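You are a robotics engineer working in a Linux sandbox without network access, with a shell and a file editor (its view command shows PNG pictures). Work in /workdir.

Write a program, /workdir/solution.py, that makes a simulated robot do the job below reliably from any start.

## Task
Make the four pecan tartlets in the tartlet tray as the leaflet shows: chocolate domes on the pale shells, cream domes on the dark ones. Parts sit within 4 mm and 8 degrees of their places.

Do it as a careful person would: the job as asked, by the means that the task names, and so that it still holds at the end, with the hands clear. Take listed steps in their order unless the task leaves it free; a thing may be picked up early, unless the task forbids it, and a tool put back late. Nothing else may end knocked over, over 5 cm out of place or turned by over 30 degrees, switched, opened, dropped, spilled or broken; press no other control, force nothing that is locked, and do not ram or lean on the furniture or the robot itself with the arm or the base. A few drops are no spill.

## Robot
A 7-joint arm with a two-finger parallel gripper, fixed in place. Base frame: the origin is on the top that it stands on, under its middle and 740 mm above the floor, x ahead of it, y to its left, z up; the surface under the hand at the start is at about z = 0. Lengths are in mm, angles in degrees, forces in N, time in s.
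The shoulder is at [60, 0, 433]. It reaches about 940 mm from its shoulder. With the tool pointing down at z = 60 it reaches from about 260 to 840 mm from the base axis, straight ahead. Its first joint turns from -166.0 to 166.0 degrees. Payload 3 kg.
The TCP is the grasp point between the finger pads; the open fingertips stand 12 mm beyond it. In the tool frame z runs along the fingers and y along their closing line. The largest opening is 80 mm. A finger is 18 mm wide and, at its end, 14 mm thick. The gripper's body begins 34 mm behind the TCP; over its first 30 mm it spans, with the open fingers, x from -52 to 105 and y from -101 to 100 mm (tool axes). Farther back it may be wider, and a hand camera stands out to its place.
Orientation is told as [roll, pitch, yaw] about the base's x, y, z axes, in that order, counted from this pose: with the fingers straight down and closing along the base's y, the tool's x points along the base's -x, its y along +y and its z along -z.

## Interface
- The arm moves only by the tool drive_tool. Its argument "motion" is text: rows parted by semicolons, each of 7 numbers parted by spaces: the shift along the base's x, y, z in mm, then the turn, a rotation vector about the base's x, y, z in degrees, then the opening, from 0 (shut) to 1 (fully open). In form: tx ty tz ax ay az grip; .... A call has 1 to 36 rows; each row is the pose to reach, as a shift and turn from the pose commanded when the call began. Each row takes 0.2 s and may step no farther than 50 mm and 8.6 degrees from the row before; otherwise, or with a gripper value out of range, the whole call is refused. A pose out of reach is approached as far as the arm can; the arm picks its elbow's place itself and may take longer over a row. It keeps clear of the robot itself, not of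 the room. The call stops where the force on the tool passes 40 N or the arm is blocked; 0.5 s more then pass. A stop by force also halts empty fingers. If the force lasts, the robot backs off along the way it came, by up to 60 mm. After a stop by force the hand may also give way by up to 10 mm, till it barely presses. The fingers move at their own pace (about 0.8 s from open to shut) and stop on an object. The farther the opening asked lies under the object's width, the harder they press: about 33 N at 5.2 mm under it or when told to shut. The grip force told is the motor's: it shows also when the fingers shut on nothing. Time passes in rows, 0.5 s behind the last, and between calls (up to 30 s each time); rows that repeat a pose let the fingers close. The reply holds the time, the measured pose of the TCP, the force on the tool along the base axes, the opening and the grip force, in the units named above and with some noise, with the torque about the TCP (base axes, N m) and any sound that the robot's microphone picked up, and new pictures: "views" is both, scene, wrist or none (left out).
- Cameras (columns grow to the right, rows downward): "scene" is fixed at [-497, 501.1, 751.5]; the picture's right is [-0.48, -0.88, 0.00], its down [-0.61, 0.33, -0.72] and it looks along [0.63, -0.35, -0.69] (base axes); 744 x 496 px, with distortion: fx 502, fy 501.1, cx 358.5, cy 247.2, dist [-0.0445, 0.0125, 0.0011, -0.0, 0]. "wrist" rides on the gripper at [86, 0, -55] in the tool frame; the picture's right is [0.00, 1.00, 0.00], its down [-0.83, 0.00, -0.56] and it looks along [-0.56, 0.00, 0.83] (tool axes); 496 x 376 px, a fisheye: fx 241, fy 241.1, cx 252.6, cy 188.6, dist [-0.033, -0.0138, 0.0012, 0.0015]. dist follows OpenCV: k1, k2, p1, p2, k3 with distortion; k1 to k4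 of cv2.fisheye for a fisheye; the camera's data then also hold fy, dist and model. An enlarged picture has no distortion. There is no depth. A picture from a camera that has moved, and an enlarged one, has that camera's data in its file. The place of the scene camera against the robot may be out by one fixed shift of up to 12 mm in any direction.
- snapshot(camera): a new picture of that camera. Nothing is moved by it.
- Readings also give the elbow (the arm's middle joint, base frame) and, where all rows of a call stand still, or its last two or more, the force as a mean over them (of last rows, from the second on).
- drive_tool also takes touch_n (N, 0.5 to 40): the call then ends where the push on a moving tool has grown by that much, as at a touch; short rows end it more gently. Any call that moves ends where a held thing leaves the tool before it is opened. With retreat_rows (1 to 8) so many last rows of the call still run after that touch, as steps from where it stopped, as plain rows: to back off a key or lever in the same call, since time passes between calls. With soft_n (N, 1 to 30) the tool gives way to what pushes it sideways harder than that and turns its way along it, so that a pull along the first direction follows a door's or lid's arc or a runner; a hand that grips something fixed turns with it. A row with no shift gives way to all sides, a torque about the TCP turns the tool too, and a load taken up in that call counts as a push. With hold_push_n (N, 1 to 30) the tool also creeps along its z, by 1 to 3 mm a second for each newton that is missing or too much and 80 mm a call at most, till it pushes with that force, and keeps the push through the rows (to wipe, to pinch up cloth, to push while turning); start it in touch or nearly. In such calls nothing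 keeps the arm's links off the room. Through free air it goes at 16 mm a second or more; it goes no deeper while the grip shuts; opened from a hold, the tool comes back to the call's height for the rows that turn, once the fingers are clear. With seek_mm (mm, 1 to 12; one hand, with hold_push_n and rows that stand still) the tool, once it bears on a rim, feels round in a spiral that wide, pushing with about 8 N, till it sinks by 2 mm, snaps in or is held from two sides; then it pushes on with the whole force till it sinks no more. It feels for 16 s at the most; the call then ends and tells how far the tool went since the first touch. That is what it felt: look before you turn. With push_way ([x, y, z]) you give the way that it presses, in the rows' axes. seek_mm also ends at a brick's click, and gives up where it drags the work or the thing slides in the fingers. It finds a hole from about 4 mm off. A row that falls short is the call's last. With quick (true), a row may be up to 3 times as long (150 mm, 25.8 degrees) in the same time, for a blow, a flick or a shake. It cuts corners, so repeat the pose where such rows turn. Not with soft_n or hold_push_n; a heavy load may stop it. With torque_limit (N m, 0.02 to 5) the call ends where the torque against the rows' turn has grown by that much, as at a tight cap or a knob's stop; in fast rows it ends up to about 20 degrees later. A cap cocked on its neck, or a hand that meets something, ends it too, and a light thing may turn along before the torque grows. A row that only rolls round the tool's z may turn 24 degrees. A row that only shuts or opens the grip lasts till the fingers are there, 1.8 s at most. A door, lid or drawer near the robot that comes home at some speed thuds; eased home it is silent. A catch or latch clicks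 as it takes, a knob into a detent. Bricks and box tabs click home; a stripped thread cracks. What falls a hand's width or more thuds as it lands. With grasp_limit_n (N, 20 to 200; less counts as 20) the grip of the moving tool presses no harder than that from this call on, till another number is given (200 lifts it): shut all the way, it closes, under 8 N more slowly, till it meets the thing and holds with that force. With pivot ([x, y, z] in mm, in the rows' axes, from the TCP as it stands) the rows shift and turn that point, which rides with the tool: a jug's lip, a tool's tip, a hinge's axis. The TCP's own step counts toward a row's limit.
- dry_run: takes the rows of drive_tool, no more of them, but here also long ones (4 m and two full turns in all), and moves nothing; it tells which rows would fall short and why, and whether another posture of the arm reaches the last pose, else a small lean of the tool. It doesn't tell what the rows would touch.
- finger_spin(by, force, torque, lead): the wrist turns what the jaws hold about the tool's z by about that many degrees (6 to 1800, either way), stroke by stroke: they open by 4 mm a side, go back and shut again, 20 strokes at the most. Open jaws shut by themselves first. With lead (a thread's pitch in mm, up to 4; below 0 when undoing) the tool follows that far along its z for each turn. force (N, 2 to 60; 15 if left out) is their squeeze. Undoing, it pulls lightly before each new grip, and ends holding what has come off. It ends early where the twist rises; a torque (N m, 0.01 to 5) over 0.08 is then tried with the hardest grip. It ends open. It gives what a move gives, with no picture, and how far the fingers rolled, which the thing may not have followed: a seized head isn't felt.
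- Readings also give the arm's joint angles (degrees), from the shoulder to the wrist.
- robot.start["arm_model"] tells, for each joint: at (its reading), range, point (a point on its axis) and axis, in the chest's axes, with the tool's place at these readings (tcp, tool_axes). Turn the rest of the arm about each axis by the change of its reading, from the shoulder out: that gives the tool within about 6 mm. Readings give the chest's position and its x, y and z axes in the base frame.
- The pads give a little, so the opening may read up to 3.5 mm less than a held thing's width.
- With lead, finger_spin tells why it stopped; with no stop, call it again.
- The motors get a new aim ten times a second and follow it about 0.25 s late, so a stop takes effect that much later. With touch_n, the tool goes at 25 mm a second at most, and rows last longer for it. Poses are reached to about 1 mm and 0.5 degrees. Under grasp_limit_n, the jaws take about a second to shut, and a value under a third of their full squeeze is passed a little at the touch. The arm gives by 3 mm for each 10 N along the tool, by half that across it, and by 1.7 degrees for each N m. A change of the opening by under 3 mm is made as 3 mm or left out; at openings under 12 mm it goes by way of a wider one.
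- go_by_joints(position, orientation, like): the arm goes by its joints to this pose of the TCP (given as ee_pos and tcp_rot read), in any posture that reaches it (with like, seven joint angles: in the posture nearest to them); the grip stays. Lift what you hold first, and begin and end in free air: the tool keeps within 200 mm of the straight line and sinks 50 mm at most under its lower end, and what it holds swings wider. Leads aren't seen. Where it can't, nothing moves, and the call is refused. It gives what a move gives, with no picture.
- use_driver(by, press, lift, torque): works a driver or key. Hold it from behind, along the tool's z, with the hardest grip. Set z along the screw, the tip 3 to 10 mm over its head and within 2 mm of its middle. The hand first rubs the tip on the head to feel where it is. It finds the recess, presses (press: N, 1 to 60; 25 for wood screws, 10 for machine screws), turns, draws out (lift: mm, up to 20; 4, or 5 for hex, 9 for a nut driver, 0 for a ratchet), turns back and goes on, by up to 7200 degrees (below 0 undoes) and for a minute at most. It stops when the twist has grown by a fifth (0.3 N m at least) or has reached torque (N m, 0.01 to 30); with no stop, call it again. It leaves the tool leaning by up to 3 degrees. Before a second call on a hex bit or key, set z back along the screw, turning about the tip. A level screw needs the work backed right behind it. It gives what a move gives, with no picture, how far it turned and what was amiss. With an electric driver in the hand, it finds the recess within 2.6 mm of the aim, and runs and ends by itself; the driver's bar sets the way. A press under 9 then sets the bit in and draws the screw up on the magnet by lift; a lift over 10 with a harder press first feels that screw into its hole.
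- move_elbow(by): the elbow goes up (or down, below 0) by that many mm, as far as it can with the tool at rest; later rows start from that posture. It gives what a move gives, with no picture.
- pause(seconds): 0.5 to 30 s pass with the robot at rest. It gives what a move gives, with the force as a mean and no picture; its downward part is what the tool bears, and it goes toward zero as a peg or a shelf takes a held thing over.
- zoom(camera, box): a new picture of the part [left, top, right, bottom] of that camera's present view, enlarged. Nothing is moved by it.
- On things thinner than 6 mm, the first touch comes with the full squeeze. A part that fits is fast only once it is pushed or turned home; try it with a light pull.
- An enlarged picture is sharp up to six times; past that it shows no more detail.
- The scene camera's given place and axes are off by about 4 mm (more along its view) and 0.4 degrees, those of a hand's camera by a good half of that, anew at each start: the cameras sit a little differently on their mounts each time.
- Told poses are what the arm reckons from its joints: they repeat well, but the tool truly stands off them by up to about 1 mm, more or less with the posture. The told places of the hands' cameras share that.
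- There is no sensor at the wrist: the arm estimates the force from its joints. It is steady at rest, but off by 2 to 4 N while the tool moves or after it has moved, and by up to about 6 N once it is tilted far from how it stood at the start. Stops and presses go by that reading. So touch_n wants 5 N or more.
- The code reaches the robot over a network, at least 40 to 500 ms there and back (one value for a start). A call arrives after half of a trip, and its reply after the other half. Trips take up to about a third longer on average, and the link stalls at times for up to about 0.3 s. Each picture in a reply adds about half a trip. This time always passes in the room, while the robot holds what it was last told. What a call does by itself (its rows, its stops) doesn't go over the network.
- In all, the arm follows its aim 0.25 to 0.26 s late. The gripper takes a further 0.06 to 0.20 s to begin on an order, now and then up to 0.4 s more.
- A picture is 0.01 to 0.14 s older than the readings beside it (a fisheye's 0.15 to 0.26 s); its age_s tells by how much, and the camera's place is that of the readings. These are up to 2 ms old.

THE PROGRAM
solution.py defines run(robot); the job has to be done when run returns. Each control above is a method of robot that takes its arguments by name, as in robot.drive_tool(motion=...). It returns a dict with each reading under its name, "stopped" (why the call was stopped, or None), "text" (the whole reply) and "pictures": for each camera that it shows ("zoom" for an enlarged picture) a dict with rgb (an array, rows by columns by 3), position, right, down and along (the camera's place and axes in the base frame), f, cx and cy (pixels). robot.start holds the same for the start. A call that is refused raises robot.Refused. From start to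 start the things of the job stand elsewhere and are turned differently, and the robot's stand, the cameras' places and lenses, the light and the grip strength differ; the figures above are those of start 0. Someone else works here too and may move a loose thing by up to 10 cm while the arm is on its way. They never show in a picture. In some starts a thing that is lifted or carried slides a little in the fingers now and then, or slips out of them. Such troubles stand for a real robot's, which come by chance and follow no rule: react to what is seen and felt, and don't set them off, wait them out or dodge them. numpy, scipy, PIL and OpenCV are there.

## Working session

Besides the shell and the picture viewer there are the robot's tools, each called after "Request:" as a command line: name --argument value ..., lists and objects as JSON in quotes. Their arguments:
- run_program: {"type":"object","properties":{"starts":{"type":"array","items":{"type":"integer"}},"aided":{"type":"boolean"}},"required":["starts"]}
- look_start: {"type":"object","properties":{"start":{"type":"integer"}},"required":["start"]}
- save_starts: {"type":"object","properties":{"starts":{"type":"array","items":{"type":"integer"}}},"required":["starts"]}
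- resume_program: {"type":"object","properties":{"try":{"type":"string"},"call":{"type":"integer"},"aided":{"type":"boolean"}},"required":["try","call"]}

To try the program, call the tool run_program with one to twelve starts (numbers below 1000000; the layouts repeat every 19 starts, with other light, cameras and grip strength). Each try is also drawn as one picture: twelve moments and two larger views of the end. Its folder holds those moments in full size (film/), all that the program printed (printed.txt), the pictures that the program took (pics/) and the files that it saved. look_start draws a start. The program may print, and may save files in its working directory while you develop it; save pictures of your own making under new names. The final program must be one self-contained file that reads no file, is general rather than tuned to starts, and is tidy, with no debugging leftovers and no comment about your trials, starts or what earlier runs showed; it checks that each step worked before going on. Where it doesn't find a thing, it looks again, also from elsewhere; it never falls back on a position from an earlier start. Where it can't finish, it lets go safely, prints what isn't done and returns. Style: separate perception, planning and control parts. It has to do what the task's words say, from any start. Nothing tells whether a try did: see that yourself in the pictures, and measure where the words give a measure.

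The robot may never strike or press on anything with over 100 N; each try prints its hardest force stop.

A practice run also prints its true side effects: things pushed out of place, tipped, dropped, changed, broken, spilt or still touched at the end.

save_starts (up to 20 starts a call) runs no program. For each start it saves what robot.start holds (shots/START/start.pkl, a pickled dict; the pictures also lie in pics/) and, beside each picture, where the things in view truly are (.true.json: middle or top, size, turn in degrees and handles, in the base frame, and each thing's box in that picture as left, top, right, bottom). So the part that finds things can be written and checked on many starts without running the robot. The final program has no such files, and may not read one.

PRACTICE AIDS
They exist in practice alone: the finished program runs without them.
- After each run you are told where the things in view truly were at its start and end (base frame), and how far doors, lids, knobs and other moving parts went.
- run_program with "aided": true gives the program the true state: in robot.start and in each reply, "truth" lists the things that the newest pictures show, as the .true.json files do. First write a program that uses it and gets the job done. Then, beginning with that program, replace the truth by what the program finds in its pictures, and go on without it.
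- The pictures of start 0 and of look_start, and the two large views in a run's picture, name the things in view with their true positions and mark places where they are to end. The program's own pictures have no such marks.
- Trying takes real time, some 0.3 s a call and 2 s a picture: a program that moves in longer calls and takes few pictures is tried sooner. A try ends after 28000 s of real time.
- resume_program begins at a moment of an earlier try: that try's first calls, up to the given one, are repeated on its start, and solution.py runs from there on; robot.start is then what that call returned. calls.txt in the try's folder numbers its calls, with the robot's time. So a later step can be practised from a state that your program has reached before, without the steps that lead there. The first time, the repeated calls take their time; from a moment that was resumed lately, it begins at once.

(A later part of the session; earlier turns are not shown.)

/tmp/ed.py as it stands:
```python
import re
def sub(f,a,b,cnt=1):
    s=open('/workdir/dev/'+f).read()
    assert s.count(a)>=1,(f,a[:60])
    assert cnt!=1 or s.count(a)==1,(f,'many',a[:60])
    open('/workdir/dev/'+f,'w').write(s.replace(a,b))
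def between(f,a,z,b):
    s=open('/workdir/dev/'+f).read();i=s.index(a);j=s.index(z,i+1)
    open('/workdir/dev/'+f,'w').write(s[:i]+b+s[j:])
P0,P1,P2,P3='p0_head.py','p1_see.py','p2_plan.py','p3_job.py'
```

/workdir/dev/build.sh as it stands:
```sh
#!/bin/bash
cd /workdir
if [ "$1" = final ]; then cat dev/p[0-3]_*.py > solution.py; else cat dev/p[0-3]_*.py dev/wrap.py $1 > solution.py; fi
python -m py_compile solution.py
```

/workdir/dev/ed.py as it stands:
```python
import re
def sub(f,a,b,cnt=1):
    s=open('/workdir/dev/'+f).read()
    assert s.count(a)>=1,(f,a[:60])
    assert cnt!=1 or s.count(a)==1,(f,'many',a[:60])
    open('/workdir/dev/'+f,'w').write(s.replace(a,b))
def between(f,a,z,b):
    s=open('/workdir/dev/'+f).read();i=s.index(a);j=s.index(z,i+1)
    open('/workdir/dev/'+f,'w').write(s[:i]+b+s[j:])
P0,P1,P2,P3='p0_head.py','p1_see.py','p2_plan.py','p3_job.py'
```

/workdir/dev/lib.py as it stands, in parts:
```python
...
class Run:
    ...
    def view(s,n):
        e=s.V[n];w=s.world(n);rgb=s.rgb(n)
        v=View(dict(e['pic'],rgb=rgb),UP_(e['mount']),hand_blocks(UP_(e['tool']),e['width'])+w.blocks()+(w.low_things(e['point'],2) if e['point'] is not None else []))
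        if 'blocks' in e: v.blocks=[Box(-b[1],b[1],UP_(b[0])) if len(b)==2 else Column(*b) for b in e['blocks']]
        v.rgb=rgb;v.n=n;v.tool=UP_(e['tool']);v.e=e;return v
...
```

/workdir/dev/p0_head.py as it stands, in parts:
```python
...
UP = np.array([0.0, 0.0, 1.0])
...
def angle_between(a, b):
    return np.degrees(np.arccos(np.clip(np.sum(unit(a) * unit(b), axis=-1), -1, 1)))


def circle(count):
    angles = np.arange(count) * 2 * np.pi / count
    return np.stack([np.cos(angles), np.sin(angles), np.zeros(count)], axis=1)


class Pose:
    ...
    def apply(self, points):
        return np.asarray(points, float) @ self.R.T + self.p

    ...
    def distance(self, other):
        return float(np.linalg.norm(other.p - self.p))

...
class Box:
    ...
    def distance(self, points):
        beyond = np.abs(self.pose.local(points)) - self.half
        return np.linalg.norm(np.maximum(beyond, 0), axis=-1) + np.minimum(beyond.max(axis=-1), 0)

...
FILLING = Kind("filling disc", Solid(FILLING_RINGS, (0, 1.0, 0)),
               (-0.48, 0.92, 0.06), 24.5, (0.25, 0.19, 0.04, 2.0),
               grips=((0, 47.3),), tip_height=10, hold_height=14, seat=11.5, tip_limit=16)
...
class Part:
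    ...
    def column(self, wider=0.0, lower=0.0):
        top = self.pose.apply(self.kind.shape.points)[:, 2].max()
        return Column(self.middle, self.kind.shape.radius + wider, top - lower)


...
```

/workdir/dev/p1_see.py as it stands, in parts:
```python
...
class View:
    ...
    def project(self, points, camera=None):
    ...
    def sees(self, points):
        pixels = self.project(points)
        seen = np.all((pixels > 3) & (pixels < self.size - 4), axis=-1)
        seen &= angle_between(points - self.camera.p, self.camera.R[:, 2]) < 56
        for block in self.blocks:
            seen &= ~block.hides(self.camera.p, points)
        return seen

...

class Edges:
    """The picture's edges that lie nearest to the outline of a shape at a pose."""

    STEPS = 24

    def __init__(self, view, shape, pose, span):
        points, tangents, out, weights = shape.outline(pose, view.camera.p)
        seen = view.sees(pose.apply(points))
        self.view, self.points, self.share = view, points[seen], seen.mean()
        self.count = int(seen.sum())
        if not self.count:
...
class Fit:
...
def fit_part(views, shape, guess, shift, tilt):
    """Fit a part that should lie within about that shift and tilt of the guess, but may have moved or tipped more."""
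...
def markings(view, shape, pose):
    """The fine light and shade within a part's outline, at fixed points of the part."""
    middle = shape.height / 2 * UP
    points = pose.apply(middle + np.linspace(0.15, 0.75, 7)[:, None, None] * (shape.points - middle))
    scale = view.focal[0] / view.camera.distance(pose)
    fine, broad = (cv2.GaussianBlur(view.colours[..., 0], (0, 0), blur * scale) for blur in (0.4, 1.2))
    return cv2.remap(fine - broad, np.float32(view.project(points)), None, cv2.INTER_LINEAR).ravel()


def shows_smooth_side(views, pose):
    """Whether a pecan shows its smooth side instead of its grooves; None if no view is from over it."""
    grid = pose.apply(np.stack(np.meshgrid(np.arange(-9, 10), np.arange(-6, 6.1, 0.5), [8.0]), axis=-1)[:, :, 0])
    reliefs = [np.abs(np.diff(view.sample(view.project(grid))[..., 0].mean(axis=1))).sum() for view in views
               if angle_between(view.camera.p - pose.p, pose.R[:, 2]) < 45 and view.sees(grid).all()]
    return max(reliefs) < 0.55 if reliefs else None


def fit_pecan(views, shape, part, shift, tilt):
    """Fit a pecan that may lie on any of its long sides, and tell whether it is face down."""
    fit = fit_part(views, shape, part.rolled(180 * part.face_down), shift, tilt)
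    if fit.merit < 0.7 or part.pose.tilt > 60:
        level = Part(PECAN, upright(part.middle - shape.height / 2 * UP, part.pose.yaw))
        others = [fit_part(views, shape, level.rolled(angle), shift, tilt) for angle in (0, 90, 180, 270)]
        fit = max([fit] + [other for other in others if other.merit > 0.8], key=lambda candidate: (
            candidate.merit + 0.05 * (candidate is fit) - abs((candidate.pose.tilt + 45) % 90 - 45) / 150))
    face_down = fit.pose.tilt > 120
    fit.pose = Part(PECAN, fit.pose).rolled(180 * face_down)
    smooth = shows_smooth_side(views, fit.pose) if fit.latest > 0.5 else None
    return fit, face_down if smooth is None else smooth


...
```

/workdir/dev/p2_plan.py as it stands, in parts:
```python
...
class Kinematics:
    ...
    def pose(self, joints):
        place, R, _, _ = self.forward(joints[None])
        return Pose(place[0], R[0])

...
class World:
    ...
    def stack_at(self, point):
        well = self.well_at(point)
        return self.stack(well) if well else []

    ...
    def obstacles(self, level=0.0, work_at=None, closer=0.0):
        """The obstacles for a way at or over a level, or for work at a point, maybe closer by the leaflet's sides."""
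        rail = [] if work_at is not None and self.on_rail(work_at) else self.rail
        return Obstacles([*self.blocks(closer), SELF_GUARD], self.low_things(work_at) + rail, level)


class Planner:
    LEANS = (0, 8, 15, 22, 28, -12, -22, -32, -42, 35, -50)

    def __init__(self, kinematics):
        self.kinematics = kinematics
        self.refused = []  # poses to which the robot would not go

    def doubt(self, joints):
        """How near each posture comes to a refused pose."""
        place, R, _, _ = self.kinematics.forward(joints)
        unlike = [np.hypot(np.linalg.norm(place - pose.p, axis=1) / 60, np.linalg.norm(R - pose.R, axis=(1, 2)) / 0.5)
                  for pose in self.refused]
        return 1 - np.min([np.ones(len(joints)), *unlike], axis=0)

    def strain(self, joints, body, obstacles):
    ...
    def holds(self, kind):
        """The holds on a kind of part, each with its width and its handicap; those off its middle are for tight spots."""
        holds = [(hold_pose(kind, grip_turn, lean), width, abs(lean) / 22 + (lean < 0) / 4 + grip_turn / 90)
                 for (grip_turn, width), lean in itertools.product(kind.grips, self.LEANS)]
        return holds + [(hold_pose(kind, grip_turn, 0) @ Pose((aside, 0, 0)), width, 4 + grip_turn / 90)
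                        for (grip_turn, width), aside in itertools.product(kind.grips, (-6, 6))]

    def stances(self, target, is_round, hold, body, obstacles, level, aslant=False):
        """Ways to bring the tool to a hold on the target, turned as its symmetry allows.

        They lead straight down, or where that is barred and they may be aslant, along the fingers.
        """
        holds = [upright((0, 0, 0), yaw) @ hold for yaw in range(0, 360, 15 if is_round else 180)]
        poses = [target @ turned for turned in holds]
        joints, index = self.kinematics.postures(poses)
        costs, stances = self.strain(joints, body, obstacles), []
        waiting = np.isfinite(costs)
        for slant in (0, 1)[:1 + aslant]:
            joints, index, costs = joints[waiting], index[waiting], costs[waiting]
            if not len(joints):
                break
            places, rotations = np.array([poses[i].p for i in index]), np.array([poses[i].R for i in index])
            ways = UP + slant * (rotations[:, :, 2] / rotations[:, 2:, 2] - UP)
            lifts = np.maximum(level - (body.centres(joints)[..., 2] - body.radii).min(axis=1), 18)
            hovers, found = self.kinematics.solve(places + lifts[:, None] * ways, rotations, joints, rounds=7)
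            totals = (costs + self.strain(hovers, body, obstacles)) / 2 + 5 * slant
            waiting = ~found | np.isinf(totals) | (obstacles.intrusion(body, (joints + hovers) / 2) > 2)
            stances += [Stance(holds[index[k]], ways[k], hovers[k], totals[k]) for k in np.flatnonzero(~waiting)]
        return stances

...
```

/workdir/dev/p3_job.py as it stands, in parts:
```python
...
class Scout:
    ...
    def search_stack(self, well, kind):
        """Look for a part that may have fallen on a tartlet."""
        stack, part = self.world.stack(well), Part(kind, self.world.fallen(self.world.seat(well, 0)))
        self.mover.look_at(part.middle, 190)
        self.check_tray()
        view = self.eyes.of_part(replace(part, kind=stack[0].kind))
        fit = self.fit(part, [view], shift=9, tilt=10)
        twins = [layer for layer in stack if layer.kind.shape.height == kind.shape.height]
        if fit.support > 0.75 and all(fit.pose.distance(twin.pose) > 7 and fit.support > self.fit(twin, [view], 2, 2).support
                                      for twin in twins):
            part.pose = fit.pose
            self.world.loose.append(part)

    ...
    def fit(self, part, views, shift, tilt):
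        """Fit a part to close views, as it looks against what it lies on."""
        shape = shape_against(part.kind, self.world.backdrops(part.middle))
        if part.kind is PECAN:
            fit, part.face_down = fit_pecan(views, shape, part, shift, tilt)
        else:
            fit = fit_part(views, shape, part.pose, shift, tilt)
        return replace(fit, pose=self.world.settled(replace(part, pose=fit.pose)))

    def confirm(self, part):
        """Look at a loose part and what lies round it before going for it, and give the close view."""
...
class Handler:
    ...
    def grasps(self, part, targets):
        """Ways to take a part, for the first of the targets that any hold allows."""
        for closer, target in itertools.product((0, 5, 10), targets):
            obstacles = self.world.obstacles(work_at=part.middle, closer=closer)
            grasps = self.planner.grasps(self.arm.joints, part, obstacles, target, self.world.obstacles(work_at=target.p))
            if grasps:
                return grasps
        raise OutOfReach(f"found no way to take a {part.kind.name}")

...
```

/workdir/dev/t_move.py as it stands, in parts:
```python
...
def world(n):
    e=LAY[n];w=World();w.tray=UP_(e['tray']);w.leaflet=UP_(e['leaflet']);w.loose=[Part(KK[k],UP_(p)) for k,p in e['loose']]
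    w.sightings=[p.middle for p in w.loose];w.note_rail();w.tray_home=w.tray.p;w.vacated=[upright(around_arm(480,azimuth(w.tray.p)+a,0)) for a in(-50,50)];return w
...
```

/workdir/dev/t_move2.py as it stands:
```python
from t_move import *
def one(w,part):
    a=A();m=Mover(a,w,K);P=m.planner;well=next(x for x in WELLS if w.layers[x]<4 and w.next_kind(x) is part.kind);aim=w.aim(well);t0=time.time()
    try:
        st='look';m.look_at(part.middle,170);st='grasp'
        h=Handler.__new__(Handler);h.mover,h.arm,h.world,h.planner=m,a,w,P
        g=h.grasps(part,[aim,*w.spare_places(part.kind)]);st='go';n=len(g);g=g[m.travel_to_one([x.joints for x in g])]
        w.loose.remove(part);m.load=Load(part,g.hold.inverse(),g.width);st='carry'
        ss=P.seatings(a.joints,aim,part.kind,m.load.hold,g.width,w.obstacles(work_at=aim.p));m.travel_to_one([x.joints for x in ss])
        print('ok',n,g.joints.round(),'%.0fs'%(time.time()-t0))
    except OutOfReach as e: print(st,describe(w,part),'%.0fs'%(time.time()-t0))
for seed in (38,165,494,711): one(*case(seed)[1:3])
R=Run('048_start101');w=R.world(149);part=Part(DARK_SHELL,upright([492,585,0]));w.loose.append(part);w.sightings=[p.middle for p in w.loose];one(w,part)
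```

```bash
cd /workdir/dev; python - <<'E'
from ed import *
sub(P2,'''    LEANS = (0, 8, 15, 22, 28, -12, -22, -32, -42, 35, -50)

    def __init__(self, kinematics):
        self.kinematics = kinematics
        self.refused = []  # poses to which the robot would not go
''','''    """Finds postures of the arm for each step, and ways between them."""

    def __init__(self, kinematics):
        self.kinematics = kinematics
        self.leans, self.yaw_step = (0, 8, 15, 22, 28, -12, -22, -32, -42, 35, -50), 15
        self.refused = []  # poses to which the robot would not go

    def finer(self):
        """A slower planner that tries more turns of the hand."""
        other = copy.copy(self)
        other.leans, other.yaw_step = sorted(range(-51, 37, 3), key=abs), 5
        return other
''')
sub(P2,"itertools.product(kind.grips, self.LEANS)","itertools.product(kind.grips, self.leans)")
sub(P2,"range(0, 360, 15 if is_round else 180)","range(0, 360, self.yaw_step if is_round else 180)")
between(P3,'''        for closer, target in itertools.product((0, 5, 10), targets):''','''            if grasps:''','''        finer = self.planner.finer()
        for (planner, closer), target in itertools.product(((self.planner, 0), (finer, 0), (finer, 9)), targets):
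            grasps = planner.grasps(self.arm.joints, part, self.world.obstacles(work_at=part.middle, closer=closer),
                                    target, self.world.obstacles(work_at=target.p))
''')
sub(P1,'''def fit_pecan(''','''def lacks_speckles(views, pose):
    """Whether the views from over a filling disc show a smooth face there, such as the floor of an empty shell."""
    grid = pose.apply(FILLING.shape.height * UP + np.linspace(2, 13, 12)[:, None, None] * circle(60))
    grains = [view.grain(grid, 0.9, 2.5).std() for view in views
              if angle_between(view.camera.p - pose.p, UP) < 45 and view.sees(grid).all()]
    return max(grains, default=1) < 0.019


def fit_pecan(''')
between(P1,"    scale = view.focal[0] / view.camera.distance(pose)\n    fine, broad","def shows_smooth_side","    return view.grain(points, 0.4, 1.2)\n\n\n")
sub(P1,'''

class Edges:''','''
    def grain(self, points, fine, broad):
        """The light and shade between two sizes, at a two-dimensional array of points."""
        scale = self.focal[0] / np.linalg.norm(points[0, 0] - self.camera.p)
        sharp, soft = (cv2.GaussianBlur(self.colours[..., 0], (0, 0), size * scale) for size in (fine, broad))
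        return cv2.remap(sharp - soft, np.float32(self.project(points)), None, cv2.INTER_LINEAR).ravel()


class Edges:''')
sub(P3,'''            fit = fit_part(views, shape, part.pose, shift, tilt)
''','''            fit = fit_part(views, shape, part.pose, shift, tilt)
        if part.kind is FILLING and self.world.stack_at(part.middle) and lacks_speckles(views, fit.pose):
            return Fit(part.pose)
''')
sub(P3,'''        if fit.support > 0.75 and all(fit.pose.distance(twin.pose) > 7 and fit.support > self.fit(twin, [view], 2, 2).support
                                      for twin in twins):
''','''        if fit.support > 0.75 and fit.pose.p[2] < max(layer.column().top for layer in stack) + 10 and all(
                fit.pose.distance(twin.pose) > 7 and fit.support > self.fit(twin, [view], 2, 2).support for twin in twins):
''')
E
sed -n '/^def markings/,/^def shows_smooth/p' p1_see.py; python t_move2.py; cd ..; dev/build.sh dev/x_res.py
```

```text
def markings(view, shape, pose):
    """The fine light and shade within a part's outline, at fixed points of the part."""
    middle = shape.height / 2 * UP
    points = pose.apply(middle + np.linspace(0.15, 0.75, 7)[:, None, None] * (shape.points - middle))
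    return view.grain(points, 0.4, 1.2)


def shows_smooth_side(views, pose):
ok 135 [ -95.   42.   22.  126.   21.   32. -141.] 20s
grasp filling disc at [ 629. -602.] plate 674 leaf 91 reach 828 gap 156 16s
ok 1 [ -48.   81.    5.   47.   -0.   31. -193.] 6s
ok 36 [ 57.  72.  -3.  55.  -0.  64. -15.] 6s
ok 3 [ 55.  87.  -3.  27.  -0.  81. -10.] 5s
```

Request:
resume_program --try "048_start101" --call 149 --aided true

```text
start 101: the program ran to its end; ended at 427 s after 185 calls; force stops 0; side effects: none; picture: runs/050_start101/film.png
truly, at the start (base frame, mm): tartlet tray middle [272.0, 222.0, 8.0], turned -89.0 degrees; plain tartlet shell middle [160.0, 606.0, 15.0], turned -132.0 degrees; pecan filling disc middle [282.0, 582.0, 14.0], turned 60.0 degrees; chocolate dome middle [335.0, -98.0, 13.0], turned -44.0 degrees; pecan half middle [189.0, 2.0, 19.0], turned -87.0 degrees; cocoa tartlet shell middle [218.0, 391.0, 16.0], turned -81.0 degrees; pecan filling disc middle [146.0, 500.0, 11.0], turned 91.0 degrees; bourbon cream dome middle [262.0, -191.0, 15.0], turned -88.0 degrees; pecan half middle [188.0, -73.0, 19.0], turned -95.0 degrees; cocoa tartlet shell middle [406.0, 629.0, 10.0], turned -104.0 degrees; pecan filling disc middle [347.0, 487.0, 14.0], turned -95.0 degrees; pecan half middle [187.0, -147.0, 19.0], turned -87.0 degrees; plain tartlet shell middle [101.0, 288.0, 10.0], turned -94.0 degrees; pecan filling disc middle [393.0, 721.0, 8.0], turned 41.0 degrees; chocolate dome middle [238.0, -267.0, 15.0], turned -180.0 degrees; pecan half middle [185.0, -222.0, 19.0], turned -95.0 degrees
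truly, at the end (base frame, mm): tartlet tray middle [272.0, 222.0, 8.0], turned -89.0 degrees; plain tartlet shell middle [328.0, 177.0, 17.0], turned -103.0 degrees; pecan filling disc middle [282.0, 582.0, 14.0], turned 60.0 degrees; chocolate dome middle [335.0, -98.0, 13.0], turned -44.0 degrees; pecan half middle [189.0, 2.0, 19.0], turned -87.0 degrees; cocoa tartlet shell middle [238.0, 176.0, 17.0], turned -4.0 degrees; pecan filling disc middle [146.0, 500.0, 11.0], turned 91.0 degrees; bourbon cream dome middle [262.0, -191.0, 15.0], turned -88.0 degrees; pecan half middle [188.0, -73.0, 19.0], turned -95.0 degrees; cocoa tartlet shell middle [327.0, 269.0, 17.0], turned -123.0 degrees; pecan filling disc middle [347.0, 487.0, 14.0], turned -95.0 degrees; pecan half middle [187.0, -147.0, 19.0], turned -87.0 degrees; plain tartlet shell middle [237.0, 265.0, 17.0], turned -108.0 degrees; pecan filling disc middle [393.0, 721.0, 8.0], turned 41.0 degrees; chocolate dome middle [238.0, -267.0, 15.0], turned -180.0 degrees; pecan half middle [185.0, -222.0, 19.0], turned -95.0 degrees
TRUE 1.0 1.3 1.4 0.9 | - - - - | - - - - | - - - -
calls 185 real 100 cpu 18 layers [1, 1, 1, 1] troubles 4
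```

```bash
cd /workdir; cut -c1-170 runs/050_start101/log.txt | grep -v "tray sup" | head -30; grep "FULL SEARCH" runs/050_start101/log.txt | sed 's/array(//g; s/, dtype=int32)//g'
```

```text
[3] AFTER SEARCH [('dark shell', array([494.8, 582.7,   3. ]))]
[7] locate 1 sup 0.95/0.95 at [492.9 585.2   3.2] tilt 1.0 d 1.6/1.0 err [0.8 0.3 2.7] T 0  
[7] == grasps dark shell [493. 585.   0.] 0
[7] == grasps dark shell [493. 585.   0.] 0
[7] == grasps dark shell [493. 585.   0.] 0
[7] == grasps dark shell [493. 585.   0.] 0
[7] == grasps dark shell [493. 585.   0.] 3 [ 55  86  -2  26   0  81 -11] lean 15 w 57 cost 10.6
[11] locate 2 sup 1.00/1.00 at [492.3 585.    1.1] tilt 0.3 d 1.2/0.3 err [0.4 0.  0.6] T 0  
[13] locate 3 sup 0.99/0.98 at [492.5 584.8   0.7] tilt 1.3 d 0.7/1.3 err [ 0.4 -0.1  0.2] T 0  
[24] GRIP True 55.9>55.8/0.6 55.1>55.4/1.5
[26] watch_load 1 sup 1.00/1.00 at [497.4 594.4  40.9] tilt 0.9 d 0.6/0.9 err [ 0.3 -0.5  0.4] T 0  F1.6
[26] seatings [327.2 268.1   7.5] 94 [ 45  30   0 144   0  19   0] cost 0.8
[34] watch_load 1 sup 1.00/1.00 at [327.3 268.   40.8] tilt 1.1 d 0.1/1.0 err [ 0.1 -0.1  0.3] T 0  F1.1
[44] inspect 1 sup 1.00/1.00 at [327.1 268.8   8.5] tilt 0.5 d 1.0/0.5 err [ 0.1 -0.3  1. ] T 0  off [-0.7 -0.1  1. ]  dark shell (-45, 56) 
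[60] search_stack 1 sup 1.00/1.00 at [236.1 264.1  39.7] tilt 1.7 d 28.3/1.7 
[64] search_stack 1 sup 0.94/0.94 at [241.8 177.7  37.4] tilt 4.1 d 26.1/4.1 
[68] search_stack 1 sup 0.45/0.45 at [327.1 179.3  18.7] tilt 14.6 d 7.5/14.6 
[72] search_stack 1 sup 1.00/1.00 at [325.9 267.4  39.6] tilt 1.9 d 28.2/1.9 
[182] FULL SEARCH calls 138 [('chocol', array([ 237, -267,    3], dtype=int32), False), ('chocol', array([333, -99,   3], dtype=int32), False), ('pecan ', array([ 186, -2
[185] PRINT not done at the well (-45, 56): filling disc, cream dome, pecan half
[185] PRINT not done at the well (45, 56): filling disc, chocolate dome, pecan half
[185] PRINT not done at the well (-45, -34): filling disc, chocolate dome, pecan half
[185] PRINT not done at the well (45, -34): filling disc, cream dome, pecan half
[182] FULL SEARCH calls 138 [('chocol', [ 237, -267,    3], False), ('chocol', [333, -99,   3], False), ('pecan ', [ 186, -222,   14], False), ('cream ', [ 263, -192,    3], False), ('cream ', [ 135, -294,    3], False), ('pecan ', [ 186, -146,   14], False), ('pecan ', [187, -69,  14], False), ('fillin', [344, 482,   3], False), ('fillin', [280, 580,   3], False), ('fillin', [393, 721,   3], False), ('fillin', [146, 499,   3], False), ('fillin', [502, 892,   3], np.True_), ('pale s', [443, 906,   3], np.True_)]
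```

```bash
cd /workdir && cat dev/build.sh && wc -l dev/p*.py && ls runs | tail -5
```

```text
#!/bin/bash
cd /workdir
if [ "$1" = final ]; then cat dev/p[0-3]_*.py > solution.py; else cat dev/p[0-3]_*.py dev/wrap.py $1 > solution.py; fi
python -m py_compile solution.py
   343 dev/p0_head.py
   415 dev/p1_see.py
   654 dev/p2_plan.py
   712 dev/p3_job.py
    20 dev/plate.py
  2144 total
048_start101
048_start35
048_start61
049_start101
050_start101
```

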